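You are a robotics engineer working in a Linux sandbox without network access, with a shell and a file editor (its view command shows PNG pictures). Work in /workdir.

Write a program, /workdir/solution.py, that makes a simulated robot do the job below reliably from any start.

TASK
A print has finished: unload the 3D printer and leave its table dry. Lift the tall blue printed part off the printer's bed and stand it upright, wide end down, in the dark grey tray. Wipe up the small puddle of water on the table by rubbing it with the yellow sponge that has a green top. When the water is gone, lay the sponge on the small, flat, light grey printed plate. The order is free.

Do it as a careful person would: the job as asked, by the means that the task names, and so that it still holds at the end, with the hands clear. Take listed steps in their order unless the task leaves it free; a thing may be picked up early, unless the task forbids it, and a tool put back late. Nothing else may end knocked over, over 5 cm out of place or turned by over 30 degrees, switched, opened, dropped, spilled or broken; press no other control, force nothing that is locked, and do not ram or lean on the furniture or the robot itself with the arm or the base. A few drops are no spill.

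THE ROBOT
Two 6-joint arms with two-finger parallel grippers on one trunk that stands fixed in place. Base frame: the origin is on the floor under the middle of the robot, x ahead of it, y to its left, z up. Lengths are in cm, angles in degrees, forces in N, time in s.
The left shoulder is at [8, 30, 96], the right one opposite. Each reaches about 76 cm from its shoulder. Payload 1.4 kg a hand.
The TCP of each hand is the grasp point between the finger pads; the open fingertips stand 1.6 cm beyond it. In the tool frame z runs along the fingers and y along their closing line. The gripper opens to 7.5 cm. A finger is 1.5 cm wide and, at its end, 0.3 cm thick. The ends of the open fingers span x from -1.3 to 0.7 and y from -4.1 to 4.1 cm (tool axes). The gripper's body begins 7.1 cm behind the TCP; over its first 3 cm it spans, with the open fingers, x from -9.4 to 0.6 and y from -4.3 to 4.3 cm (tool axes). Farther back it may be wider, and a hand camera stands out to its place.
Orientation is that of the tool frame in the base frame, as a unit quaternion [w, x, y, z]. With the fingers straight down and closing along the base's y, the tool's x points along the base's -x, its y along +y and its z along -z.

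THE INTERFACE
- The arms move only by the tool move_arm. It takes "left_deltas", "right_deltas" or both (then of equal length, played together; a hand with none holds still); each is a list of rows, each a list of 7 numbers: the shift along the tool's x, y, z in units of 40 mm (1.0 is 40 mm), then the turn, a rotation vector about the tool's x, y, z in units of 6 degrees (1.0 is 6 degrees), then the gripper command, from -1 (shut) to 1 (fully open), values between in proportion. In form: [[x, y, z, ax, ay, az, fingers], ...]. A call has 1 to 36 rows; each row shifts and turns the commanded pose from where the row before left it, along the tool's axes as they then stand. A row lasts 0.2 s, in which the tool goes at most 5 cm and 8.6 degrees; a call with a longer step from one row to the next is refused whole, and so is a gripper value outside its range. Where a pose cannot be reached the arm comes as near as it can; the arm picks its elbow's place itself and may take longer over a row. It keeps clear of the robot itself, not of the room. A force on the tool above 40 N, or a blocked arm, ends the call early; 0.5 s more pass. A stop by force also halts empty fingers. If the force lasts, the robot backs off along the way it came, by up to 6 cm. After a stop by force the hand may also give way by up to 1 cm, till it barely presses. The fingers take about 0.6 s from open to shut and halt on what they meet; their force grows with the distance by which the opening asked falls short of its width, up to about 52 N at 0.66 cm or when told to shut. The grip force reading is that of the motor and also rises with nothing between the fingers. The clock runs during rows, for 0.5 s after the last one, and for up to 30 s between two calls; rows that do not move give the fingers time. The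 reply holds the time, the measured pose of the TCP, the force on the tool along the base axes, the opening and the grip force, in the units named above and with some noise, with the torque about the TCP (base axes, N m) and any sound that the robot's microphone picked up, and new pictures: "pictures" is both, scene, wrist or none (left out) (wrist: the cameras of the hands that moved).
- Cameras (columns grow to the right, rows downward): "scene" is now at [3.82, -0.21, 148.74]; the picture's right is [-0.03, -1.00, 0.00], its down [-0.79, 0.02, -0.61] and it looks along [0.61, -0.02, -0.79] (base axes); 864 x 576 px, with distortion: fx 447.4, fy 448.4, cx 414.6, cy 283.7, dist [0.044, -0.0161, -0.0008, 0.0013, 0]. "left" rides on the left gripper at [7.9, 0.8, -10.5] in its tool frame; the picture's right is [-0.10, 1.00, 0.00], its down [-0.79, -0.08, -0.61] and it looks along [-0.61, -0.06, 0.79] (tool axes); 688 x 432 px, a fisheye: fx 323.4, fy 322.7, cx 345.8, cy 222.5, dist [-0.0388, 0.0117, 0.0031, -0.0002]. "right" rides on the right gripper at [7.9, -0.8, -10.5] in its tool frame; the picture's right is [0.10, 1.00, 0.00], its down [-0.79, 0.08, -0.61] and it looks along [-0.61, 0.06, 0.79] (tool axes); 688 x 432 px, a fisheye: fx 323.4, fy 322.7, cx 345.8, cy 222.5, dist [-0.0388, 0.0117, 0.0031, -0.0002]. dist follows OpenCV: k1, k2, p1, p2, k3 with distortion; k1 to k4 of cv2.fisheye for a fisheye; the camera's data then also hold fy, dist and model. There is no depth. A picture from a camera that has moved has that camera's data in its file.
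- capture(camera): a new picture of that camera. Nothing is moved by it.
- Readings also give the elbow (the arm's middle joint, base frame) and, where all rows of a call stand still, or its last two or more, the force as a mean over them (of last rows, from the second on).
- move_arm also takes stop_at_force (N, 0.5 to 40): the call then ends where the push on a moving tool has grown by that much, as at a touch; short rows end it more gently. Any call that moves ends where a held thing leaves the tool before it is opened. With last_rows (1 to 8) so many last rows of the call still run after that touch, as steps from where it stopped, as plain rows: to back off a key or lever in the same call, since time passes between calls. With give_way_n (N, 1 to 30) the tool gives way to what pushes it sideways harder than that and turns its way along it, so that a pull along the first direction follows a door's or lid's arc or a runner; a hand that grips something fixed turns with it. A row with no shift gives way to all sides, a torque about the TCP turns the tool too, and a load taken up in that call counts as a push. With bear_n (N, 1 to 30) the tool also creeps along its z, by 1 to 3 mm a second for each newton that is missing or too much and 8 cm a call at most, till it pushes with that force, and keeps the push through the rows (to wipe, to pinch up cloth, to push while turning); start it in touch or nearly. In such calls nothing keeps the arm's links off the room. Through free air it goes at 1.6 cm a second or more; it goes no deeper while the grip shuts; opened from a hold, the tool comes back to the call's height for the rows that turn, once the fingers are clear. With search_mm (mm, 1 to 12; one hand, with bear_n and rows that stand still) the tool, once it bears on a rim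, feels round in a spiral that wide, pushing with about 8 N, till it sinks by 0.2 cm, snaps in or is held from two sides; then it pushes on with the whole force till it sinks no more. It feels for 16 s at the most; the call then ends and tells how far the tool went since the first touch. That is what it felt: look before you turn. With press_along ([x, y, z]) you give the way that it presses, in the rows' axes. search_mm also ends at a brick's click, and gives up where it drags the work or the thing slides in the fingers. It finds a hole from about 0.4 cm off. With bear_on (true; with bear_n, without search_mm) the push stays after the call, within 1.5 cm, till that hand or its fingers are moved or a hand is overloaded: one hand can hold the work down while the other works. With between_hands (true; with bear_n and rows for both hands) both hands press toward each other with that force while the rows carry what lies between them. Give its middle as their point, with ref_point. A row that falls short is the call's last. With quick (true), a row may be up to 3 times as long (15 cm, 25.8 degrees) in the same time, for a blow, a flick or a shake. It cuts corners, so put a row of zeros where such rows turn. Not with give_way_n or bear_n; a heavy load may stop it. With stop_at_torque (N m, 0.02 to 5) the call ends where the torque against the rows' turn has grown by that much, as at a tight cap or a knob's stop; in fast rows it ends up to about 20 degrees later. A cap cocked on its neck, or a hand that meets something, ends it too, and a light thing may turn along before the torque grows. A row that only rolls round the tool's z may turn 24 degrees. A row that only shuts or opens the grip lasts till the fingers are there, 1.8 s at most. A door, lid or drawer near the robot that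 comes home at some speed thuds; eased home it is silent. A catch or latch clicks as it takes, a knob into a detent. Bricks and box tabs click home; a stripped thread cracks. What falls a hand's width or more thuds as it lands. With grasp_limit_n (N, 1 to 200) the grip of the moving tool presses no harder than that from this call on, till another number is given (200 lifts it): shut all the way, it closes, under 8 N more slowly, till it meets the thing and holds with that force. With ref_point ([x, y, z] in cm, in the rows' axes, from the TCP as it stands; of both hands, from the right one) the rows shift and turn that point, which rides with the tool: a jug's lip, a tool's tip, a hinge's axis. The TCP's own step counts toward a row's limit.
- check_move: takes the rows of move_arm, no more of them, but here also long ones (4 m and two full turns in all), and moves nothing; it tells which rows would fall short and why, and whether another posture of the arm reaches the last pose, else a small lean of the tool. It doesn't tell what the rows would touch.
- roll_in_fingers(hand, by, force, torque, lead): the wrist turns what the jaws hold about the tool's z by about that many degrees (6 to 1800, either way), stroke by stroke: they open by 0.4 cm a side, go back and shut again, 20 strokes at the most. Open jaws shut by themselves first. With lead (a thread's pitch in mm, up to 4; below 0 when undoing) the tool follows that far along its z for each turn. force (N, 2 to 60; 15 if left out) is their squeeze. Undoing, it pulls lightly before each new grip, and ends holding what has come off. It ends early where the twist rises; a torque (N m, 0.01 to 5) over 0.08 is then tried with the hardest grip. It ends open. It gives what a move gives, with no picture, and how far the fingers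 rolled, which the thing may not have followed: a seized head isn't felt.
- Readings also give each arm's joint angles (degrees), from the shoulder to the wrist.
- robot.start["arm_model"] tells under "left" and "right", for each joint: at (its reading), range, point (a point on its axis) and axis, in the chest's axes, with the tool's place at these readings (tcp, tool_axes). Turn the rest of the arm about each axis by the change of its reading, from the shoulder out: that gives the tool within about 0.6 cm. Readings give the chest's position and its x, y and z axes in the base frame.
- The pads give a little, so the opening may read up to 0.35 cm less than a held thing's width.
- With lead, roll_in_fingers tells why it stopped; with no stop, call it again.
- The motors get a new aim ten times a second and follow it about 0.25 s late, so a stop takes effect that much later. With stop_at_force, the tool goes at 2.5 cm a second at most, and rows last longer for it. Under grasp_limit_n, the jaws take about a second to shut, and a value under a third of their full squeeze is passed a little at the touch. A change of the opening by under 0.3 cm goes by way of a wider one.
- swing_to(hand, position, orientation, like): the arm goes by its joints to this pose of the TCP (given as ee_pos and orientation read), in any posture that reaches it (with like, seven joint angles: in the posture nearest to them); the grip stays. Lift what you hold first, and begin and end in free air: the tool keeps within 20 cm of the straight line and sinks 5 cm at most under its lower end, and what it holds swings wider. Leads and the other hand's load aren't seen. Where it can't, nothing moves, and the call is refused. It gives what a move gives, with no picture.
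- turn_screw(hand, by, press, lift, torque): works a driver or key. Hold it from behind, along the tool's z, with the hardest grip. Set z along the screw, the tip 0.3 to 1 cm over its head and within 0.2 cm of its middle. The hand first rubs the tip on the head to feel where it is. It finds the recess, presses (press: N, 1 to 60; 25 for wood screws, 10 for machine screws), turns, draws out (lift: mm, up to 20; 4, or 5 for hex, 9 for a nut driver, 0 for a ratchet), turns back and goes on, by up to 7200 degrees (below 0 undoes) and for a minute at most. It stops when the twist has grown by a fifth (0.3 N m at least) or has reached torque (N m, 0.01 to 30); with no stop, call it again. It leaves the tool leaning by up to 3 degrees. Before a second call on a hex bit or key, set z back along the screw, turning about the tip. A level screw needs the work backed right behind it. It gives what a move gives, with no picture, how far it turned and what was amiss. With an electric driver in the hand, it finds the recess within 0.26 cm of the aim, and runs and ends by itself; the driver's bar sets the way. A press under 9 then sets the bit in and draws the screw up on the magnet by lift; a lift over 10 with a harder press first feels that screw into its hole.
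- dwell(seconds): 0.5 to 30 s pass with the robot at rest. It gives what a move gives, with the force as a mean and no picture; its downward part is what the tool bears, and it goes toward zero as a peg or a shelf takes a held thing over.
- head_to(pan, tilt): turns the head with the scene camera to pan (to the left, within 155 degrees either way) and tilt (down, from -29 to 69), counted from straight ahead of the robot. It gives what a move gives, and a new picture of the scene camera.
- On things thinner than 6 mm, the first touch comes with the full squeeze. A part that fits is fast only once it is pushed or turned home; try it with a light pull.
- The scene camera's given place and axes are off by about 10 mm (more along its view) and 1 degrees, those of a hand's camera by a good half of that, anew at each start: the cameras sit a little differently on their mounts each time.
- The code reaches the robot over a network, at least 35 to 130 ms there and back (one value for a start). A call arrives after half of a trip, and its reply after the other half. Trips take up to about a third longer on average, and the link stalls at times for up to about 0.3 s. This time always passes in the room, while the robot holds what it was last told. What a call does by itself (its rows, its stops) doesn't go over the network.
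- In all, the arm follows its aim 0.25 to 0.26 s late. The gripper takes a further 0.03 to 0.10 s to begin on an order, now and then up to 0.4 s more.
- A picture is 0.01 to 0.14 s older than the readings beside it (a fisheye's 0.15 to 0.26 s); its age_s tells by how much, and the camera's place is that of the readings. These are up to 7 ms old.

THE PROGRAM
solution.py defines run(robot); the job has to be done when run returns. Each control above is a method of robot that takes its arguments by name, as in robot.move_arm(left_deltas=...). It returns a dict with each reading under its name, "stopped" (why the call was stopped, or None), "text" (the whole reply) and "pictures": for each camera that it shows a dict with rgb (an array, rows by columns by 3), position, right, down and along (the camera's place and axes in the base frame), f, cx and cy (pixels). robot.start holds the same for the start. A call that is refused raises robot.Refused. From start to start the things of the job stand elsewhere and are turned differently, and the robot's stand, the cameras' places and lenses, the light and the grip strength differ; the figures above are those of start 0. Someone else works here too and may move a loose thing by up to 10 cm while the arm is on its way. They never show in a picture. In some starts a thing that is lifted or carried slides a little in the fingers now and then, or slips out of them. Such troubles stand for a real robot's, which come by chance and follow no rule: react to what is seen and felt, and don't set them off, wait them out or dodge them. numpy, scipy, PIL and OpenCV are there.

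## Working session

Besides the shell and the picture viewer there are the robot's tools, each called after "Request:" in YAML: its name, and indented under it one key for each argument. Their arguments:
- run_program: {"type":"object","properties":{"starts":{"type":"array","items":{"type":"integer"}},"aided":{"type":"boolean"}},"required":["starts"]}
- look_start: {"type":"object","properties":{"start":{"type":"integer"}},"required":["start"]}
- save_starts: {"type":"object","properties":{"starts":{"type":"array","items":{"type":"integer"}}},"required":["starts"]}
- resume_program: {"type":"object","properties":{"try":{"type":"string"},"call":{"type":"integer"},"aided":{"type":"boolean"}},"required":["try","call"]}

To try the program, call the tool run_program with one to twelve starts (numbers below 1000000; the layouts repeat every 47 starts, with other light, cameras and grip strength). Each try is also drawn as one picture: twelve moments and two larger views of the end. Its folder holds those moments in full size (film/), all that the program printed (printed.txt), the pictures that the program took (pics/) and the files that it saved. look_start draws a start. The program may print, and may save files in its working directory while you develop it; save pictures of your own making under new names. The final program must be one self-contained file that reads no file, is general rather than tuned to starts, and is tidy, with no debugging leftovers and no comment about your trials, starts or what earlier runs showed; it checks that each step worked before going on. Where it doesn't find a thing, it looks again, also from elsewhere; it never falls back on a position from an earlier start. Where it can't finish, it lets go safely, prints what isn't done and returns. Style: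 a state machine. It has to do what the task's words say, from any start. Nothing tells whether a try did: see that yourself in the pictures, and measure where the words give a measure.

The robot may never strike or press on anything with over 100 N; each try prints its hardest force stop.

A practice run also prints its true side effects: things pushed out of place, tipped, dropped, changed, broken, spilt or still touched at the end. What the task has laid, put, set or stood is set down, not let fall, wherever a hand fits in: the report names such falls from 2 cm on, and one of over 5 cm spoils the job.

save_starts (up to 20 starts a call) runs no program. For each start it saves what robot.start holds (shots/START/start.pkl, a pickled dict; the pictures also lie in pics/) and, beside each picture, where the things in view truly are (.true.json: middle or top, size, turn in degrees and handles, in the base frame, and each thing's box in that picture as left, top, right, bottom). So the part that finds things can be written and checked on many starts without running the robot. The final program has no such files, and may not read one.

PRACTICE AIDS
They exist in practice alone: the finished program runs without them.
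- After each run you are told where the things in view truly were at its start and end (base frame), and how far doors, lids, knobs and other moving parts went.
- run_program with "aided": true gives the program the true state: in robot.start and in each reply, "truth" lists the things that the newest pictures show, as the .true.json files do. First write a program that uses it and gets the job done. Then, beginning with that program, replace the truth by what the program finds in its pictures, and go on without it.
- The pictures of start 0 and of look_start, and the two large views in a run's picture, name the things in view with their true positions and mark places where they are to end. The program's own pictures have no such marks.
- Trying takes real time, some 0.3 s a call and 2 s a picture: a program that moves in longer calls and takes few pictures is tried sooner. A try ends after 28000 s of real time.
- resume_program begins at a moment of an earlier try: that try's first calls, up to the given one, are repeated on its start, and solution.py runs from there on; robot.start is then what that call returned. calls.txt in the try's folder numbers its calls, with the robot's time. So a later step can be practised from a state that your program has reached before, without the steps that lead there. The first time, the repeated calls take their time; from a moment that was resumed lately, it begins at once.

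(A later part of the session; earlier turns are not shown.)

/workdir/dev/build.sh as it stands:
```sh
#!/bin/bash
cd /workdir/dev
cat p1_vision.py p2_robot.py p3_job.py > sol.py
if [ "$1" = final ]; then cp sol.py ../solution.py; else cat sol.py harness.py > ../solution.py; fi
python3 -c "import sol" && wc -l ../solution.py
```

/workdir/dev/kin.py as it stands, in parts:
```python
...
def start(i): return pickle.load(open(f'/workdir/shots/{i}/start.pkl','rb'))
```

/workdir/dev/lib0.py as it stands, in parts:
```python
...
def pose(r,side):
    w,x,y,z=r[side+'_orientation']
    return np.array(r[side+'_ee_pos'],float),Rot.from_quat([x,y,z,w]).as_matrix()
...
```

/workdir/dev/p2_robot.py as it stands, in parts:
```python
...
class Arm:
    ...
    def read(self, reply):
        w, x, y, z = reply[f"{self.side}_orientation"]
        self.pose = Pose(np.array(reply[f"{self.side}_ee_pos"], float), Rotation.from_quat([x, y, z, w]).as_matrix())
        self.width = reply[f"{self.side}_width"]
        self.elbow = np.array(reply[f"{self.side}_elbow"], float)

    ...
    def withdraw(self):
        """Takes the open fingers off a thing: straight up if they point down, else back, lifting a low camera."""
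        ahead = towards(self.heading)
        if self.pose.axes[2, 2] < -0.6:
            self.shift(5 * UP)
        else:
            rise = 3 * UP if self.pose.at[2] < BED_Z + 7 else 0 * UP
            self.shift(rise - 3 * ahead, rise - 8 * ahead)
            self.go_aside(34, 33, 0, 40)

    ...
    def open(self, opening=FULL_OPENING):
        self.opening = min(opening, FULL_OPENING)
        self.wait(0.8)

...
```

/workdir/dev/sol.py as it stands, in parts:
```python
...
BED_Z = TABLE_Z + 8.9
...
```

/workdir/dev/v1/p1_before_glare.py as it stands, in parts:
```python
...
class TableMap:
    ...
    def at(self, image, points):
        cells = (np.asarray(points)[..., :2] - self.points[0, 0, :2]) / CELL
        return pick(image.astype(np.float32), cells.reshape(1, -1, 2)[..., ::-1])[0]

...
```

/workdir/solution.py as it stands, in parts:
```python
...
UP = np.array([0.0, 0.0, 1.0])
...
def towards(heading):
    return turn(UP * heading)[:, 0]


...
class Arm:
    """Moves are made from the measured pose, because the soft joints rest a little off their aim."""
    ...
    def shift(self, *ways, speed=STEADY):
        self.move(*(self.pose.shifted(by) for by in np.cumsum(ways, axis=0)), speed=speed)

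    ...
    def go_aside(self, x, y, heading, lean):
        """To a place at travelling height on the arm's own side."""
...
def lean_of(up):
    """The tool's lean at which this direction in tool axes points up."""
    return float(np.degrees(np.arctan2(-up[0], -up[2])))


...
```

Request:
resume_program:
  try: "070_start47020"
  call: 52
  aided: true

```text
start 47020: the program ran to its end; ended at 89 s after 4 calls; force stops 0; side effects: sponge was laid on the spill, not wiped over it; picture: runs/071_start47020/film.png
truly, at the start (base frame, cm): blue printed part middle [81.0, 28.9, 105.8], turned -90.0 degrees; finished parts tray middle [62.0, 14.1, 91.4], turned 166.0 degrees; sponge middle [56.2, -34.3, 91.6]; grey printed plate middle [42.5, -0.9, 90.7], turned 24.0 degrees; hex key middle [65.0, 39.0, 90.2], turned -78.0 degrees; scrap tub middle [68.0, -32.0, 93.5], turned -90.0 degrees; pliers middle [47.2, 64.9, 90.8], turned -90.0 degrees
truly, at the end (base frame, cm): blue printed part middle [63.0, 15.0, 97.3], turned -123.0 degrees; finished parts tray middle [61.7, 14.4, 91.4], turned 167.0 degrees; sponge middle [56.2, -34.3, 91.6]; grey printed plate middle [42.5, -0.9, 90.7], turned 24.0 degrees; hex key middle [65.0, 39.0, 90.2], turned -78.0 degrees; pliers middle [47.2, 64.9, 90.8], turned -90.0 degrees; printed test cube middle [68.5, 56.0, 91.0], turned 21.0 degrees; bed cleaner spray trigger middle [65.5, -61.7, 108.0], turned to -0.0 degrees (shut 0.0, open 20.0)
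truly, parts that move: bed cleaner spray trigger turns from 0 (shut) to 20 (open) degrees: -0 at the start, -0 to -0 on the way, -0 at the end; print bed slides from 0 (shut) to 170 (open) mm: 170 at the start, 170 to 170 on the way, 170 at the end; head cable chain slides from 0 (shut) to 55 (open) mm: 0 at the start, 0 to 0 on the way, 0 at the end; print key slides from 0 (shut) to 3 (open) mm: -0 at the start, -0 to -0 on the way, -0 at the end; heat key slides from 0 (shut) to 3 (open) mm: -0 at the start, -0 to -0 on the way, -0 at the end; bed key slides from 0 (shut) to 3 (open) mm: -0 at the start, -0 to -0 on the way, -0 at the end; printer power switch turns from -14 (shut) to 14 (open) degrees: 14 at the start, 14 to 14 on the way, 14 at the end; stop key slides from 0 (shut) to 3 (open) mm: -0 at the start, -0 to -0 on the way, -0 at the end
[ 65.08  13.92 101.35] -34.47363274019028 3.09 camera [[57.2, 19.5, 91.9], [56.0, 20.4, 91.4]] spare 14.969028310977144
released [ 65.08  13.92 101.35] [('blue pri', [64.2, 13.4, 98.8]), ('finished', [62.3, 14.0, 91.4])]
up first, then back [ 33.59  32.97 102.61] [('blue pri', [63.0, 15.0, 97.3]), ('finished', [61.7, 14.4, 91.4])]
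```

```bash
cd /workdir && cp dev/final_v7.py solution.py && echo "v7 restored"; grep -n "withdraw()" solution.py
```

```text
v7 restored
1309:            arm.withdraw()
```

```bash
cd /workdir && cp dev/final_v7.py solution.py && cat >> solution.py <<'E'


def run(robot):
    arm = Arm(robot, "left")
    print(arm.pose.at, arm.heading, arm.width, lean_of(arm.pose.axes[2]))

    def tell(label):
        reply = robot.capture(camera="scene")
        print(label, arm.pose.at, [(t["name"][:8], t["centre"], t.get("tilt")) for t in reply["truth"] if "tray" in t["name"] or "blue" in t["name"]])
    tell("released")
    ahead = towards(arm.heading)
    arm.shift(3 * UP - ahead, 3 * UP - 10 * ahead)
    arm.go_aside(34, 33, 0, 40)
    tell("steeper")
E
```

```text
(no output)
```

Request:
resume_program:
  try: "070_start47020"
  call: 54
  aided: true

```text
start 47020: the program ran to its end; ended at 92 s after 4 calls; force stops 0; side effects: sponge was laid on the spill, not wiped over it; picture: runs/072_start47020/film.png
truly, at the start (base frame, cm): blue printed part middle [81.0, 28.9, 105.8], turned -90.0 degrees; finished parts tray middle [62.0, 14.1, 91.4], turned 166.0 degrees; sponge middle [56.2, -34.3, 91.6]; grey printed plate middle [42.5, -0.9, 90.7], turned 24.0 degrees; hex key middle [65.0, 39.0, 90.2], turned -78.0 degrees; scrap tub middle [68.0, -32.0, 93.5], turned -90.0 degrees; pliers middle [47.2, 64.9, 90.8], turned -90.0 degrees
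truly, at the end (base frame, cm): blue printed part middle [62.9, 14.6, 97.3], turned -124.0 degrees; finished parts tray middle [61.2, 14.6, 91.4], turned 167.0 degrees; sponge middle [56.2, -34.3, 91.6]; grey printed plate middle [42.5, -0.9, 90.7], turned 24.0 degrees; hex key middle [65.0, 39.0, 90.2], turned -78.0 degrees; printed test cube middle [68.5, 56.0, 91.0], turned 21.0 degrees; bed cleaner spray trigger middle [65.5, -61.7, 108.0], turned to -0.0 degrees (shut 0.0, open 20.0)
truly, parts that move: heat key slides from 0 (shut) to 3 (open) mm: -0 at the start, -0 to -0 on the way, -0 at the end; bed key slides from 0 (shut) to 3 (open) mm: -0 at the start, -0 to -0 on the way, -0 at the end; print key slides from 0 (shut) to 3 (open) mm: -0 at the start, -0 to -0 on the way, -0 at the end; printer power switch turns from -14 (shut) to 14 (open) degrees: 14 at the start, 14 to 14 on the way, 14 at the end; feed key slides from 0 (shut) to 3 (open) mm: -0 at the start, -0 to -0 on the way, -0 at the end; home key slides from 0 (shut) to 3 (open) mm: -0 at the start, -0 to -0 on the way, -0 at the end; stop key slides from 0 (shut) to 3 (open) mm: -0 at the start, -0 to -0 on the way, -0 at the end; print bed slides from 0 (shut) to 170 (open) mm: 170 at the start, 170 to 170 on the way, 170 at the end
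[ 65.1   13.93 101.41] -34.47808905474164 7.48 98.93133918019198
released [ 65.1   13.93 101.41] [('blue pri', [63.8, 14.0, 97.3], 0), ('finished', [62.3, 14.0, 91.4], 0)]
steeper [ 33.72  32.97 102.85] [('blue pri', [62.9, 14.6, 97.3], 0), ('finished', [61.2, 14.6, 91.4], 0)]
```

```bash
cd /workdir && cp dev/final_v7.py solution.py && echo "v7 restored"; sed -n '/def grasp_part/,/def regrip_part/p' solution.py; sed -n '/^def plan_part_grip/,/^def gripped_lying/p' solution.py; sed -n '/^def measure_held/,/^def camera_correction/p' solution.py; sed -n '/^def hand_pose/,/^def rests_on/p' solution.py
```

```text
v7 restored
    def grasp_part(self):
        """Shuts the fingers once the hand camera shows the stem between them."""
        arm, part = self.left, self.target
        goal = plan_part_grip(arm, part)
        for _ in range(7):
            arm.reach(goal, GENTLE, 0.5)
            seen = measure_part(arm.look(), part)
            if not seen:    # the bed's edge hides the part from a hand that is too low
                goal = arm.raised(part.at[2] + PART_GRIP_HEIGHT + 1.5 - arm.pose.at[2])
                continue
            self.target = part = levelled(seen, arm.pose)
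            hand = Pose.upright(arm.pose.at, arm.heading)
            depth, aside, above = hand.local(part.place(PART_GRIP_HEIGHT * UP))
            goal = plan_part_grip(arm, part)
            at_limit = hand.local(goal.at)[0] < 0.25
            if depth < GRIP_DEPTH[0] or (depth > GRIP_DEPTH[1] and not at_limit):
                continue
            if abs(aside) < 0.6 and abs(above) < 0.8:
                break
            goal = arm.raised(above).shifted(aside * hand.axes[:, 1])
        else:
            raise StepFailed("the hand did not get round the blue part")
        if depth > GRIP_DEPTH[1] and self.visits[State.FETCH_PART] < 2:
            return State.FETCH_PART
        self.held = arm.pose.inverse() @ seen
        arm.height_error = part.at[2] - self.things[PART].at[2]
        arm.lean_error = lean_of(arm.pose.axes[2]) - lean_of(self.held.axes[:, 2])
        arm.shut(PART_GRIP_FORCE)
        if not 2.3 < arm.width < 3.8:
            arm.open()
            raise StepFailed("the fingers did not close on the stem")
        self.origin = arm.pose
        return State.LIFT_PART

    def fetch_part(self):
        """Slides a part at the end of the arm's reach a little nearer; lower down the fingers reach farther."""
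        arm = self.left
        back = -towards(arm.heading)
        arm.reach(arm.raised(self.target.at[2] + PART_FETCH_HEIGHT - arm.pose.at[2]), GENTLE, 0.6)
        arm.shut(PINCH_FORCE)
        if arm.holding:
            arm.shift(1.8 * back + 0.3 * UP, speed=GENTLE / 2)
        arm.let_go()
        arm.shift(1.5 * back + UP, 1.5 * back + 2 * UP, speed=GENTLE)
        return State.GRASP_PART

    def lift_part(self):
        """Lifts the part clear of the bed's clips, and sees that it is, before drawing it out of the printer."""
        arm = self.left
        for height in PART_LIFT + np.array([2.0, 3.5, 5.0]):
            arm.move(arm.raised(self.origin.at[2] + height - arm.pose.at[2]), speed=SLOW)
            _, seen = self.feel_and_see(arm, PART)
            if seen and self.held.inverse().at[2] > PART_LOOSE_HEIGHT and self.visits[State.REGRIP_PART] < 3:
                return State.REGRIP_PART
            if seen and (arm.pose @ self.held).at[2] > self.target.at[2] + PART_LIFT:
                break
        else:
            print("The blue part was not seen to come up.")
            return State.PUT_DOWN
        if on_bed(self.things[PART]):
            back = -towards(arm.heading)
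            arm.shift(1.5 * back + UP, speed=1.0 if arm.spare_reach(arm.pose) < NEARLY_STRAIGHT else SLOW)
            way = back * (DRAW_OUT - flat_distance(arm.pose.at, self.origin.at))
            arm.shift(0.3 * way + UP, 0.7 * way, speed=SLOW)
        self.origin = None
        return State.SET_PART

    def regrip_part(self):
def plan_part_grip(arm, part):
    """The steepest grip on the stem that leaves some reach to spare: a steep hand keeps its camera high."""
    point = part.place(PART_GRIP_HEIGHT * UP)
    heading = arm.heading_to(point)

    def gripping(lean, short):
        return Pose(point - short * towards(heading), tool_axes(heading, lean))

    def merit(choice):
        lean, short = choice
        leeway = arm.leeway(gripping(*choice))
        return 20 * min(leeway, LEAST_SPARE) + 0.15 * min(leeway, 2.4) - 0.03 * lean - 0.4 * short ** 2

    return gripping(*choose(product(range(*PART_GRIP_LEAN), np.arange(0, 3.5, 0.15)), merit))


def gripped_lying(grip, part):
def measure_held(view, shape, hand, held, gap):
    """The pose of the thing in the hand, in its camera's picture. The part may have slid or swung between the pads.

    In the gap between the fingers the sponge is out of shape, and the part's end can be lost in their shadow.
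    """
    colour = shape.colour(view)
    if shape is SPONGE:
        view.hide(gap, 5)
        return best_fit(view, shape, colour, [hand @ held], (1.0, 0.3, 1.0, 0, 0, 0), 24, hand)
    view.hide(gap & (view.tone.max(axis=2) < -2.2), 2)
    slid = [hand @ held @ Pose.upright(-way * UP) for way in range(4)]
    swung = [hand @ Pose.step([0, 0, 0, 0, -angle, 0]) @ held for angle in range(-20, 71, 10)]
    for guesses, least in ((slid, 0.82), (swung, 0.72)):
        pose = best_fit(view, shape, colour, guesses, (1.5, 0.2, 0.4, 2, 4, 2), 24, hand, least)
        if pose:
            return pose
    return None


def camera_correction(view, tool, lightness):
def hand_pose(held, at, heading, lean):
    """The tool's pose that brings the middle of a held thing's underside to a point."""
    axes = tool_axes(heading, lean)
    return Pose(at - axes @ held.at, axes)


def placing(arm, held, at, heading, lean):
    """The same pose as the arm reads it, with the errors that were found at the grip."""
    return hand_pose(held, at + arm.height_error * UP, heading, lean + arm.lean_error)


def rests_on(thing, support, shape, margin):
```

```bash
cd /workdir/dev && for p in p1_vision p2_robot p3_job; do cp $p.py ${p:0:2}.v7; done && python3 - <<'E'
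s=open('p2_robot.py').read()
old='''        """Takes the open fingers off a thing: straight up if they point down, else back, lifting a low camera."""
        ahead = towards(self.heading)
        if self.pose.axes[2, 2] < -0.6:
            self.shift(5 * UP)
        else:
            rise = 3 * UP if self.pose.at[2] < BED_Z + 7 else 0 * UP
            self.shift(rise - 3 * ahead, rise - 8 * ahead)
'''
new='''        """Takes the open fingers off a thing: straight up if they point down, else back.

        A low hand rises first, since its camera may hang inside the tray's rim.
        """
        ahead = towards(self.heading)
        if self.pose.axes[2, 2] < -0.6:
            self.shift(5 * UP)
        else:
            rise = 3 * UP if self.pose.at[2] < BED_Z + 7 else 0 * UP
            self.shift(rise)
            self.shift(rise - 11 * ahead)
'''
assert s.count(old)==1
open('p2_robot.py','w').write(s.replace(old,new))
E
bash build.sh
```

```text
1780 ../solution.py
```

Request:
run_program:
  starts: [47020,595178,575001]
  aided: true

```text
start 47020: the program ran to its end; ended at 205 s after 124 calls; force stops 0; side effects: none; picture: runs/073_start47020/film.png
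truly, at the start (base frame, cm): blue printed part middle [81.0, 28.9, 105.8], turned -90.0 degrees; finished parts tray middle [62.0, 14.1, 91.4], turned 166.0 degrees; sponge middle [56.2, -34.3, 91.6]; grey printed plate middle [42.5, -0.9, 90.7], turned 24.0 degrees; hex key middle [65.0, 39.0, 90.2], turned -78.0 degrees; scrap tub middle [68.0, -32.0, 93.5], turned -90.0 degrees; pliers middle [47.2, 64.9, 90.8], turned -90.0 degrees
truly, at the end (base frame, cm): blue printed part middle [63.0, 14.8, 97.3], turned -123.0 degrees; finished parts tray middle [62.0, 14.2, 91.4], turned 166.0 degrees; sponge middle [42.5, -0.5, 93.0]; grey printed plate middle [42.6, -0.8, 90.7], turned 24.0 degrees; pliers middle [47.2, 64.9, 90.8], turned -90.0 degrees
truly, parts that move: bed cleaner spray trigger turns from 0 (shut) to 20 (open) degrees: -0 at the start, -0 to -0 on the way, -0 at the end; print bed slides from 0 (shut) to 170 (open) mm: 170 at the start, 170 to 170 on the way, 170 at the end; head cable chain slides from 0 (shut) to 55 (open) mm: 0 at the start, 0 to 0 on the way, 0 at the end; print key slides from 0 (shut) to 3 (open) mm: -0 at the start, -0 to -0 on the way, -0 at the end; heat key slides from 0 (shut) to 3 (open) mm: -0 at the start, -0 to -0 on the way, -0 at the end; bed key slides from 0 (shut) to 3 (open) mm: -0 at the start, -0 to -0 on the way, -0 at the end; printer power switch turns from -14 (shut) to 14 (open) degrees: 14 at the start, 14 to 14 on the way, 14 at the end; stop key slides from 0 (shut) to 3 (open) mm: -0 at the start, -0 to -0 on the way, -0 at the end
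blue p [-0.8 -0.8  5.9] 0; sponge [0.  0.3 2.3] ; part-ok sponge-ok 
The job is done.

start 595178: the program ran to its end; ended at 193 s after 116 calls; force stops 0; side effects: none; picture: runs/073_start595178/film.png
truly, at the start (base frame, cm): blue printed part middle [81.0, 28.9, 105.8], turned -90.0 degrees; finished parts tray middle [64.4, 4.8, 91.4], turned 99.0 degrees; sponge middle [46.2, -35.6, 91.6]; grey printed plate middle [39.2, 5.0, 90.7], turned 8.0 degrees; hex key middle [65.0, 39.0, 90.2], turned -78.0 degrees; scrap tub middle [68.0, -32.0, 93.5], turned -90.0 degrees; pliers middle [47.2, 64.9, 90.8], turned -90.0 degrees
truly, at the end (base frame, cm): blue printed part middle [64.6, 4.5, 97.3], turned -101.0 degrees; finished parts tray middle [64.4, 4.8, 91.4], turned 99.0 degrees; sponge middle [39.6, 5.8, 93.0]; grey printed plate middle [39.4, 5.1, 90.7], turned 8.0 degrees; pliers middle [47.2, 64.9, 90.8], turned -90.0 degrees
truly, parts that move: bed cleaner spray trigger turns from 0 (shut) to 20 (open) degrees: -0 at the start, -0 to -0 on the way, -0 at the end; print bed slides from 0 (shut) to 170 (open) mm: 170 at the start, 170 to 170 on the way, 170 at the end; print key slides from 0 (shut) to 3 (open) mm: -0 at the start, -0 to -0 on the way, -0 at the end; heat key slides from 0 (shut) to 3 (open) mm: -0 at the start, -0 to -0 on the way, -0 at the end; head cable chain slides from 0 (shut) to 55 (open) mm: 0 at the start, 0 to 0 on the way, 0 at the end; bed key slides from 0 (shut) to 3 (open) mm: -0 at the start, -0 to -0 on the way, -0 at the end; printer power switch turns from -14 (shut) to 14 (open) degrees: 14 at the start, 14 to 14 on the way, 14 at the end; stop key slides from 0 (shut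) to 3 (open) mm: -0 at the start, -0 to -0 on the way, -0 at the end
blue p [-0.3 -0.2  5.9] 0; sponge [0.3 0.7 2.3] ; part-ok sponge-ok 
The job is done.

start 575001: the program ran to its end; ended at 200 s after 120 calls; force stops 0; side effects: none; picture: runs/073_start575001/film.png
truly, at the start (base frame, cm): blue printed part middle [81.0, 23.9, 105.8], turned -90.0 degrees; finished parts tray middle [65.2, 1.6, 91.4], turned 103.0 degrees; sponge middle [56.8, -45.2, 91.6]; grey printed plate middle [51.0, -5.2, 90.7], turned -86.0 degrees; hex key middle [65.0, 34.0, 90.2], turned -78.0 degrees; pliers middle [47.2, 59.9, 90.8], turned -90.0 degrees; scrap tub middle [68.0, -37.0, 93.5], turned -90.0 degrees; printed test cube middle [68.5, 51.0, 91.0], turned 21.0 degrees
truly, at the end (base frame, cm): blue printed part middle [66.0, -1.6, 97.3], turned -147.0 degrees; finished parts tray middle [65.2, 1.6, 91.4], turned 103.0 degrees; sponge middle [51.2, -4.9, 93.0]; grey printed plate middle [51.0, -5.2, 90.7], turned -87.0 degrees; pliers middle [47.2, 59.9, 90.8], turned -90.0 degrees
truly, parts that move: print bed slides from 0 (shut) to 170 (open) mm: 170 at the start, 170 to 170 on the way, 170 at the end; head cable chain slides from 0 (shut) to 55 (open) mm: 0 at the start, 0 to 0 on the way, 0 at the end; print key slides from 0 (shut) to 3 (open) mm: -0 at the start, -0 to -0 on the way, -0 at the end; heat key slides from 0 (shut) to 3 (open) mm: -0 at the start, -0 to -0 on the way, -0 at the end; bed key slides from 0 (shut) to 3 (open) mm: -0 at the start, -0 to -0 on the way, -0 at the end; printer gantry slides from 0 (shut) to 168 (open) mm: 0 at the start, 0 to 0.1 on the way, 0.1 at the end; printer power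 switch turns from -14 (shut) to 14 (open) degrees: 14 at the start, 14 to 14 on the way, 14 at the end; bed cable chain slides from 0 (shut) to 85 (open) mm: 85 at the start, 85 to 85 on the way, 85 at the end
blue p [-3.3 -0.1  5.9] 0; sponge [-0.3  0.2  2.3] ; part-ok sponge-ok 
The job is done.
```

```bash
cd /workdir; cp dev/final_v7.py solution.py; for d in $(ls -d runs/* | tail -3); do echo "=== $d"; f=$(find $d -name trace.txt); awk '/== LIFT_PART/{p=1} /== GRASP_SPONGE/{p=0} p' $f | grep -v "fit .* head\|head_to" | cut -c1-165 | head -52; done
```

```text
=== runs/073_start47020
== LIFT_PART
  #25 t=45.2 l n=8 d=6.1 at=[ 81.45  28.95 111.09] hd=-1 lean=104.5 w=3.09 F=[6.5, 0.3, -1.8]  
  #26 t=47.0 l n=6 d=0.0 at=[ 81.48  28.97 111.09] hd=-1 lean=104.5 w=3.09 F=[2.8, -0.4, -0.6]  
  #27 t=47.9 l n=1 d=0.0 at=[ 81.48  28.98 111.1 ] hd=-1 lean=104.5 w=3.09 F=[1.9, -0.2, -1.9] PIC 
    fit blue part hand: mid [ 81.86  29.2  106.4 ] yaw -0 tilt [3.3 4.7] agr 0.91/0.96 truth [80.6, 28.7, 108.3] -90.0 1
  #28 t=50.2 l n=7 d=5.0 at=[ 80.23  28.97 115.65] hd=-1 lean=108.0 w=3.09 F=[2.1, -0.2, -1.9]  
  #29 t=52.1 l n=6 d=0.0 at=[ 80.21  28.99 115.69] hd=-1 lean=108.1 w=3.09 F=[4.9, -0.5, -1.4]  
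  #30 t=52.9 l n=1 d=0.0 at=[ 80.21  29.   115.7 ] hd=-1 lean=108.1 w=3.09 F=[4.8, 0.9, -1.9] PIC 
    fit blue part hand: mid [ 80.87  29.19 111.12] yaw -1 tilt [3.1 0.9] agr 0.89/0.96 truth [79.6, 28.7, 112.9] -90.0 4
  #31 t=55.9 l n=10 d=1.8 at=[ 78.66  28.98 116.93] hd=-1 lean=108.2 w=3.09 F=[8.7, 0.1, 0.2]  
  #32 t=57.7 l n=6 d=0.0 at=[ 78.66  28.98 116.93] hd=-1 lean=108.2 w=3.09 F=[7.7, -0.3, 1.0]  
  #33 t=61.4 l n=15 d=10.7 at=[ 67.91  29.18 117.98] hd=-1 lean=108.6 w=3.09 F=[6.8, -0.6, -0.9]  
    held at [11.07  0.55 -3.05] lean 109.1
== SET_PART
  #34 t=62.2 l n=1 d=0.0 at=[ 67.92  29.17 117.96] hd=-1 lean=108.6 w=3.09 F=[5.7, 0.1, 0.2] PIC 
    fit blue part hand: mid [ 68.59  29.34 113.27] yaw -1 tilt [2.9 1.2] agr 0.85/0.96 truth [67.4, 29.0, 115.4] -90.0 5
  #36 t=66.0 l n=6 d=10.4 at=[ 67.79  29.18 108.92] hd=-1 lean=109.8 w=3.09 F=[0.4, -0.5, 1.6]  
  #37 t=68.6 l n=10 d=16.3 at=[ 67.5   13.29 106.6 ] hd=-24 lean=90.7 w=3.09 F=[-10.4, 1.2, -1.3]  
  #38 t=69.4 l n=1 d=0.0 at=[ 67.45  13.13 106.57] hd=-24 lean=90.6 w=3.09 F=[-4.4, 1.9, -2.3] PIC 
    fit blue part hand: mid [ 66.98  13.49 101.69] yaw -25 tilt [14.  20.8] agr 0.87/0.98 truth [66.1, 13.3, 103.8] -113.0 13
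    touch_down to [ 65.34  13.6  100.8 ]
  #40 t=73.3 l n=7 d=2.2 at=[ 65.66  13.25 105.68] hd=-35 lean=94.5 w=3.09 F=[4.7, -0.7, -0.6]  
  #41 t=74.4 l n=2 d=1.2 at=[ 65.44  13.54 106.67] hd=-34 lean=95.6 w=3.09 F=[3.9, -1.4, -2.4]  
  #42 t=75.8 l n=4 d=3.0 at=[ 65.31  13.62 105.26] hd=-34 lean=96.7 w=3.09 F=[-0.4, 0.2, 1.3]  
  #43 t=76.7 l n=1 d=0.6 at=[ 65.36  13.58 104.61] hd=-34 lean=96.6 w=3.09 F=[1.7, -0.8, 1.2]  
  #44 t=77.5 l n=1 d=0.6 at=[ 65.3   13.62 104.11] hd=-34 lean=96.8 w=3.09 F=[-0.1, 0.0, 1.1]  
  #45 t=78.3 l n=1 d=0.6 at=[ 65.41  13.62 103.34] hd=-34 lean=96.6 w=3.09 F=[0.0, 0.3, 0.5]  
  #46 t=79.2 l n=1 d=0.6 at=[ 65.32  13.61 102.79] hd=-34 lean=96.7 w=3.09 F=[1.1, -0.5, 2.0]  
  #47 t=80.0 l n=1 d=0.6 at=[ 65.35  13.61 102.21] hd=-35 lean=96.7 w=3.09 F=[1.4, -0.8, 1.9]  
  #48 t=80.8 l n=1 d=0.6 at=[ 65.4   13.63 101.53] hd=-34 lean=96.6 w=3.09 F=[0.6, -0.2, 0.8]  
  #49 t=81.7 l n=1 d=0.6 at=[ 65.38  13.63 101.1 ] hd=-34 lean=96.9 w=3.09 F=[-0.3, 0.0, 1.8]  
  #50 t=82.5 l n=1 d=0.6 at=[ 65.42  13.63 101.19] hd=-34 lean=97.8 w=3.09 F=[-0.3, -0.5, 2.9]  
    touch 0.39 above expected, height_error -1.81
  #51 t=83.4 l n=1 d=0.0 at=[ 65.42  13.64 101.2 ] hd=-34 lean=97.8 w=3.09 F=[0.4, -1.2, 2.7] PIC 
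    release [64.3, 13.3, 98.6] 6 hand [ 65.42  13.64 101.2 ] hd -34
  #52 t=85.1 l n=4 d=0.0 at=[ 65.43  13.64 101.31] hd=-34 lean=98.3 w=4.08 F=[1.0, -0.8, 1.5]  
  #53 t=86.7 l n=4 d=0.0 at=[ 65.44  13.65 101.34] hd=-34 lean=98.6 w=7.48 F=[-0.7, -0.5, 2.5]  
  #54 t=87.7 l n=2 d=3.0 at=[ 65.31  13.6  102.27] hd=-35 lean=97.0 w=7.48 F=[2.6, -1.1, -3.2]  
  #55 t=89.8 l n=7 d=11.4 at=[ 56.56  19.94 105.9 ] hd=-34 lean=97.4 w=7.48 F=[4.6, -0.9, -1.4]  
  #56 t=92.4 l n=10 d=24.8 at=[ 33.92  33.15 102.91] hd=-0 lean=40.1 w=7.48 F=[2.3, -1.3, -1.5]  
    held at [11.09  0.57 -3.57] lean 115.3
== SURVEY
  #57 t=94.8 l n=9 d=25.1 at=[ 21.18  55.68 103.56] hd=59 lean=20.9 w=7.48 F=[-0.8, -4.4, -3.9]  
    water (array([ 57.04, -13.27,  90.  ]), 23.625) ['the table is still wet', 'the sponge does not lie on the plate'] headcorr [-0.14 -0.37 -0.15] [ 0.53 -0.21  0.0
=== runs/073_start575001
== LIFT_PART
  #23 t=41.9 l n=8 d=6.1 at=[ 80.5   23.95 112.08] hd=-5 lean=101.0 w=3.09 F=[-6.6, -0.6, -4.4]  
  #24 t=43.6 l n=6 d=0.0 at=[ 80.47  23.95 112.16] hd=-5 lean=101.0 w=3.09 F=[-0.5, -0.6, -3.3]  
  #25 t=44.4 l n=1 d=0.0 at=[ 80.46  23.96 112.17] hd=-5 lean=101.1 w=3.09 F=[-1.1, 0.1, -3.1] PIC 
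    fit blue part hand: mid [ 80.59  23.73 107.58] yaw -0 tilt [-0.7  1.8] agr 0.94/0.95 truth [80.5, 24.1, 107.9] -90.0 2
  #26 t=46.7 l n=7 d=5.4 at=[ 79.03  24.07 117.36] hd=-5 lean=105.0 w=3.09 F=[0.8, -0.7, -2.1]  
  #27 t=48.5 l n=6 d=0.0 at=[ 79.03  24.07 117.38] hd=-5 lean=105.0 w=3.09 F=[1.2, 0.6, -2.5]  
  #28 t=49.3 l n=1 d=0.0 at=[ 79.03  24.07 117.4 ] hd=-5 lean=105.2 w=3.09 F=[1.9, -0.5, -2.6] PIC 
    fit blue part hand: mid [ 79.33  23.87 112.49] yaw 0 tilt [-0.9  0.5] agr 0.94/0.95 truth [79.3, 24.2, 113.2] -90.0 5
  #29 t=52.2 l n=10 d=1.8 at=[ 77.45  24.18 118.68] hd=-5 lean=105.3 w=3.09 F=[9.3, -0.3, 1.8]  
  #30 t=54.0 l n=6 d=0.0 at=[ 77.44  24.18 118.68] hd=-5 lean=105.3 w=3.09 F=[9.4, -0.7, 1.1]  
  #31 t=57.6 l n=15 d=10.4 at=[ 66.97  25.08 119.83] hd=-5 lean=105.7 w=3.09 F=[6.7, -1.0, 0.6]  
    held at [11.46 -0.27 -2.84] lean 105.6
== SET_PART
  #32 t=58.4 l n=1 d=0.0 at=[ 66.98  25.08 119.81] hd=-5 lean=105.7 w=3.09 F=[5.5, -1.1, 0.1] PIC 
    fit blue part hand: mid [ 67.44  24.8  114.85] yaw 0 tilt [0.6 4. ] agr 0.90/0.96 truth [67.1, 25.2, 115.7] -89.0 6
  #34 t=62.0 l n=6 d=10.4 at=[ 66.82  25.14 111.  ] hd=-5 lean=107.3 w=3.09 F=[0.5, -1.0, 2.4]  
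  #35 t=65.8 l n=16 d=27.6 at=[ 65.86  -3.15 108.2 ] hd=-59 lean=94.3 w=3.09 F=[-12.0, 4.5, -2.3]  
  #36 t=66.6 l n=1 d=0.0 at=[ 65.85  -3.16 108.23] hd=-59 lean=94.3 w=3.09 F=[-8.3, 2.0, -1.6] PIC 
    fit blue part hand: mid [ 65.55  -2.91 103.45] yaw -54 tilt [11.3  6.7] agr 0.94/0.96 truth [65.7, -2.4, 104.0] -143.0 7
    touch_down to [ 66.45  -2.71 102.2 ]
  #38 t=69.3 l n=2 d=0.8 at=[ 66.31  -2.96 108.2 ] hd=-58 lean=92.0 w=3.09 F=[-7.7, 2.5, -3.3]  
  #39 t=70.7 l n=4 d=3.0 at=[ 66.35  -2.99 105.72] hd=-58 lean=91.9 w=3.09 F=[0.3, -0.8, 0.9]  
  #40 t=71.5 l n=1 d=0.6 at=[ 66.36  -3.02 105.09] hd=-58 lean=91.8 w=3.09 F=[-0.2, -0.1, 0.9]  
  #41 t=72.3 l n=1 d=0.6 at=[ 66.37  -2.96 104.5 ] hd=-58 lean=92.0 w=3.09 F=[2.9, -1.2, 2.4]  
  #42 t=73.1 l n=1 d=0.6 at=[ 66.37  -3.01 103.94] hd=-58 lean=92.0 w=3.09 F=[3.8, -2.0, 1.4]  
  #43 t=73.8 l n=1 d=0.6 at=[ 66.41  -3.05 103.43] hd=-58 lean=91.9 w=3.09 F=[0.5, 0.1, 1.1]  
  #44 t=74.9 l n=1 d=0.6 at=[ 66.41  -3.05 102.72] hd=-58 lean=92.0 w=3.09 F=[5.4, -2.5, 0.8]  
  #45 t=75.7 l n=1 d=0.6 at=[ 66.47  -3.06 102.14] hd=-58 lean=92.0 w=3.09 F=[6.4, -2.4, 1.0]  
  #46 t=76.4 l n=1 d=0.6 at=[ 66.47  -3.11 101.86] hd=-58 lean=92.1 w=3.09 F=[-5.1, 2.3, 2.5]  
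  #47 t=77.2 l n=1 d=0.6 at=[ 66.5   -3.14 101.85] hd=-58 lean=92.9 w=3.09 F=[1.2, -0.6, 3.1]  
    touch -0.35 above expected, height_error -0.43
  #48 t=78.0 l n=1 d=0.0 at=[ 66.52  -3.09 101.86] hd=-58 lean=93.0 w=3.09 F=[-1.0, 0.3, 2.6] PIC 
    release [66.2, -2.4, 97.7] 9 hand [ 66.52  -3.09 101.86] hd -58
  #49 t=79.6 l n=4 d=0.0 at=[ 66.54  -3.1  101.79] hd=-58 lean=93.2 w=4.08 F=[1.3, -0.4, 1.5]  
  #50 t=81.2 l n=4 d=0.0 at=[ 66.51  -3.07 101.61] hd=-58 lean=93.1 w=7.47 F=[0.6, -0.4, 2.3]  
  #51 t=82.2 l n=2 d=3.0 at=[ 66.63  -3.07 101.89] hd=-58 lean=91.3 w=7.47 F=[-1.4, -0.4, -2.6]  
  #52 t=84.2 l n=7 d=11.4 at=[ 60.99   6.19 105.79] hd=-58 lean=92.0 w=7.47 F=[9.3, -2.8, 0.4]  
  #53 t=87.2 l n=12 d=35.5 at=[ 33.87  33.15 102.87] hd=-0 lean=39.8 w=7.47 F=[0.1, -0.5, -2.2]  
    held at [11.32 -0.12 -2.79] lean 107.4
== SURVEY
  #54 t=89.7 l n=9 d=25.1 at=[ 20.93  55.93 103.49] hd=60 lean=20.9 w=7.47 F=[-3.0, -4.9, -5.2]  
    water (array([ 55.96, -20.49,  90.  ]), 24.0) ['the table is still wet', 'the sponge does not lie on the plate'] headcorr [-0.39  0.17  0.07] [-0.24 -0.54 -0.06]
=== runs/073_start595178
== LIFT_PART
  #23 t=41.6 l n=8 d=6.1 at=[ 80.49  29.13 112.17] hd=-1 lean=98.9 w=3.1 F=[-3.5, 0.1, -4.4]  
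  #24 t=43.4 l n=6 d=0.0 at=[ 80.48  29.13 112.24] hd=-1 lean=99.0 w=3.1 F=[1.2, 0.4, -2.2]  
  #25 t=44.2 l n=1 d=0.0 at=[ 80.48  29.14 112.25] hd=-1 lean=99.0 w=3.1 F=[1.1, 0.3, -1.2] PIC 
    fit blue part hand: mid [ 80.67  29.23 107.65] yaw -0 tilt [2.  3.7] agr 0.95/0.95 truth [80.5, 28.8, 108.2] -90.0 1
  #26 t=46.5 l n=7 d=5.0 at=[ 79.16  29.1  116.82] hd=-1 lean=102.6 w=3.1 F=[-4.9, 0.2, -4.0]  
  #27 t=48.2 l n=6 d=0.0 at=[ 79.14  29.11 116.89] hd=-1 lean=102.6 w=3.1 F=[1.2, -0.9, -3.0]  
  #28 t=49.0 l n=1 d=0.0 at=[ 79.14  29.11 116.91] hd=-1 lean=102.6 w=3.1 F=[0.5, 0.7, -2.8] PIC 
    fit blue part hand: mid [ 79.46  29.2  112.26] yaw 0 tilt [ 1.6 -0.3] agr 0.93/0.95 truth [79.4, 28.8, 112.9] -90.0 5
  #29 t=52.0 l n=10 d=1.8 at=[ 77.52  29.22 118.29] hd=-1 lean=102.8 w=3.1 F=[9.8, 0.2, 1.7]  
  #30 t=53.8 l n=6 d=0.0 at=[ 77.52  29.22 118.28] hd=-1 lean=102.8 w=3.1 F=[8.5, -0.5, 0.8]  
  #31 t=57.4 l n=15 d=10.5 at=[ 66.95  29.36 119.29] hd=-1 lean=103.1 w=3.1 F=[9.2, -1.0, 2.4]  
    held at [11.35  0.29 -2.18] lean 102.3
== SET_PART
  #32 t=58.2 l n=1 d=0.0 at=[ 66.96  29.36 119.25] hd=-1 lean=103.1 w=3.1 F=[5.1, -0.5, 0.2] PIC 
    fit blue part hand: mid [ 67.35  29.45 114.75] yaw 0 tilt [ 1.6 -1.3] agr 0.91/0.95 truth [67.1, 29.0, 115.5] -90.0 5
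  #34 t=61.7 l n=6 d=10.7 at=[ 67.02  29.38 110.09] hd=-1 lean=104.5 w=3.1 F=[-0.4, -0.1, 2.1]  
  #35 t=65.3 l n=15 d=25.3 at=[ 66.29   4.44 107.37] hd=-13 lean=84.8 w=3.1 F=[-4.7, 2.9, -0.2]  
  #36 t=66.1 l n=1 d=0.0 at=[ 66.29   4.45 107.41] hd=-13 lean=84.8 w=3.1 F=[-5.0, 2.6, -1.4] PIC 
    fit blue part hand: mid [ 65.16   4.85 102.61] yaw -12 tilt [ 7.7 21.8] agr 0.92/0.96 truth [65.2, 4.5, 103.5] -102.0 13
    touch_down to [ 65.91   4.88 102.09]
  #38 t=69.2 l n=4 d=0.9 at=[ 66.25   4.67 106.92] hd=-13 lean=89.3 w=3.07 F=[8.6, -3.8, -0.2]  
  #39 t=70.2 l n=2 d=1.2 at=[ 65.91   4.87 107.85] hd=-13 lean=90.4 w=3.07 F=[6.3, -2.1, -0.5]  
  #40 t=71.6 l n=4 d=3.0 at=[ 65.68   4.91 106.94] hd=-13 lean=92.2 w=3.07 F=[1.3, 0.6, 1.1]  
  #41 t=72.3 l n=1 d=0.6 at=[ 65.66   4.92 106.02] hd=-13 lean=91.8 w=3.07 F=[0.8, -0.5, 1.7]  
  #42 t=73.1 l n=1 d=0.6 at=[ 65.74   4.92 105.44] hd=-13 lean=91.9 w=3.07 F=[-0.3, 0.7, 1.0]  
  #43 t=73.9 l n=1 d=0.6 at=[ 65.75   4.9  104.79] hd=-13 lean=91.9 w=3.07 F=[-0.1, 0.4, 1.5]  
  #44 t=74.7 l n=1 d=0.6 at=[ 65.71   4.89 104.26] hd=-13 lean=91.9 w=3.07 F=[-1.5, 1.1, 1.0]  
  #45 t=75.5 l n=1 d=0.6 at=[ 65.79   4.92 103.62] hd=-13 lean=91.9 w=3.07 F=[-3.5, 1.5, 2.0]  
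  #46 t=76.3 l n=1 d=0.6 at=[ 65.76   4.87 103.05] hd=-13 lean=91.9 w=3.07 F=[1.8, 0.3, 0.6]  
  #47 t=77.0 l n=1 d=0.6 at=[ 65.76   4.86 102.51] hd=-13 lean=92.0 w=3.07 F=[1.3, -0.6, 1.9]  
  #48 t=77.8 l n=1 d=0.6 at=[ 65.74   4.87 101.82] hd=-13 lean=91.8 w=3.07 F=[-0.2, -0.2, 1.2]  
  #49 t=78.6 l n=1 d=0.6 at=[ 65.74   4.87 101.49] hd=-13 lean=92.3 w=3.07 F=[1.1, -0.2, 2.2]  
  #50 t=79.4 l n=1 d=0.6 at=[ 65.89   4.82 101.44] hd=-13 lean=93.1 w=3.07 F=[-1.5, 1.5, 3.3]  
    touch -0.65 above expected, height_error -0.62
  #51 t=80.2 l n=1 d=0.0 at=[ 65.89   4.83 101.44] hd=-13 lean=93.1 w=3.07 F=[-1.2, 1.2, 1.4] PIC 
    release [65.3, 4.7, 97.6] 5 hand [ 65.89   4.83 101.44] hd -13
  #52 t=81.8 l n=4 d=0.0 at=[ 65.9    4.8  101.54] hd=-13 lean=93.4 w=4.09 F=[-0.3, 0.3, 1.6]  
  #53 t=83.3 l n=4 d=0.0 at=[ 65.89   4.79 101.53] hd=-13 lean=93.3 w=7.47 F=[-1.4, 0.9, 0.8]  
  #54 t=84.3 l n=2 d=3.0 at=[ 65.92   4.82 102.03] hd=-13 lean=91.3 w=7.47 F=[-1.1, 0.4, -1.8]  
  #55 t=86.3 l n=7 d=11.4 at=[ 55.43   7.15 105.9 ] hd=-13 lean=92.3 w=7.47 F=[4.6, -1.1, 1.0]  
  #56 t=89.1 l n=11 d=33.0 at=[ 33.64  32.96 102.93] hd=0 lean=40.4 w=7.47 F=[0.2, -1.4, -3.2]  
    held at [11.46  0.3  -2.85] lean 107.8
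== SURVEY
  #57 t=91.5 l n=9 d=25.2 at=[ 21.11  55.91 103.01] hd=59 lean=20.0 w=7.47 F=[-1.4, -3.7, -3.0]  
    water (array([ 56.45, -14.43,  90.  ]), 24.0625) ['the table is still wet', 'the sponge does not lie on the plate'] headcorr [-0.65  0.03 -0.08] [-0.03 -0.88 -0.
```

```bash
cd /workdir/dev && bash build.sh final && cp ../solution.py final_v8.py && diff final_v7.py ../solution.py; wc -l ../solution.py; python3 -c "import ast;ast.parse(open('/workdir/solution.py').read());print('ok')"; grep -n -i -E "truth|harness|probe|open\(|imwrite|\.save\(|pickle|start [0-9]|trial|debug" ../solution.py; ls /workdir/runs | tail -20
```

```text
1669 ../solution.py
833c833,836
<         """Takes the open fingers off a thing: straight up if they point down, else back, lifting a low camera."""
---
>         """Takes the open fingers off a thing: straight up if they point down, else back.
> 
>         A low hand rises first, since its camera may hang inside the tray's rim.
>         """
839c842,843
<             self.shift(rise - 3 * ahead, rise - 8 * ahead)
---
>             self.shift(rise)
>             self.shift(rise - 11 * ahead)
1669 ../solution.py
ok
866:    def open(self, opening=FULL_OPENING):
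872:        self.open(self.width + 1.0)
873:        self.open()
1409:            arm.open()
1460:        arm.open(PICK_UP_OPENING)
1480:            arm.open()
1543:        arm.open(0.5)
1547:        arm.open()
1580:            arm.open()
1648:                arm.open()
069_start470001
069_start470041
069_start944506
070_start141007
070_start188044
070_start235013
070_start329041
070_start423031
070_start47020
070_start564003
070_start611017
070_start705041
070_start752025
070_start893009
070_start987042
071_start47020
072_start47020
073_start47020
073_start575001
073_start595178
```

```bash
cd /workdir; python3 - <<'E'
import glob,random,re
used={int(re.search(r'start(\d+)',p).group(1)) for p in glob.glob('runs/*_start*')}
random.seed(8801)
want=[41,20,2,7,13,17,24,28,33,37,44,46]
out=[]
for w in want:
    while True:
        s=random.randrange(1000,999000)
        if s%47==w and s not in used: out.append(s);break
print(out)
E
```

```text
[789453, 448447, 112567, 761971, 8567, 165786, 540054, 790709, 779152, 280721, 756274, 779776]
```

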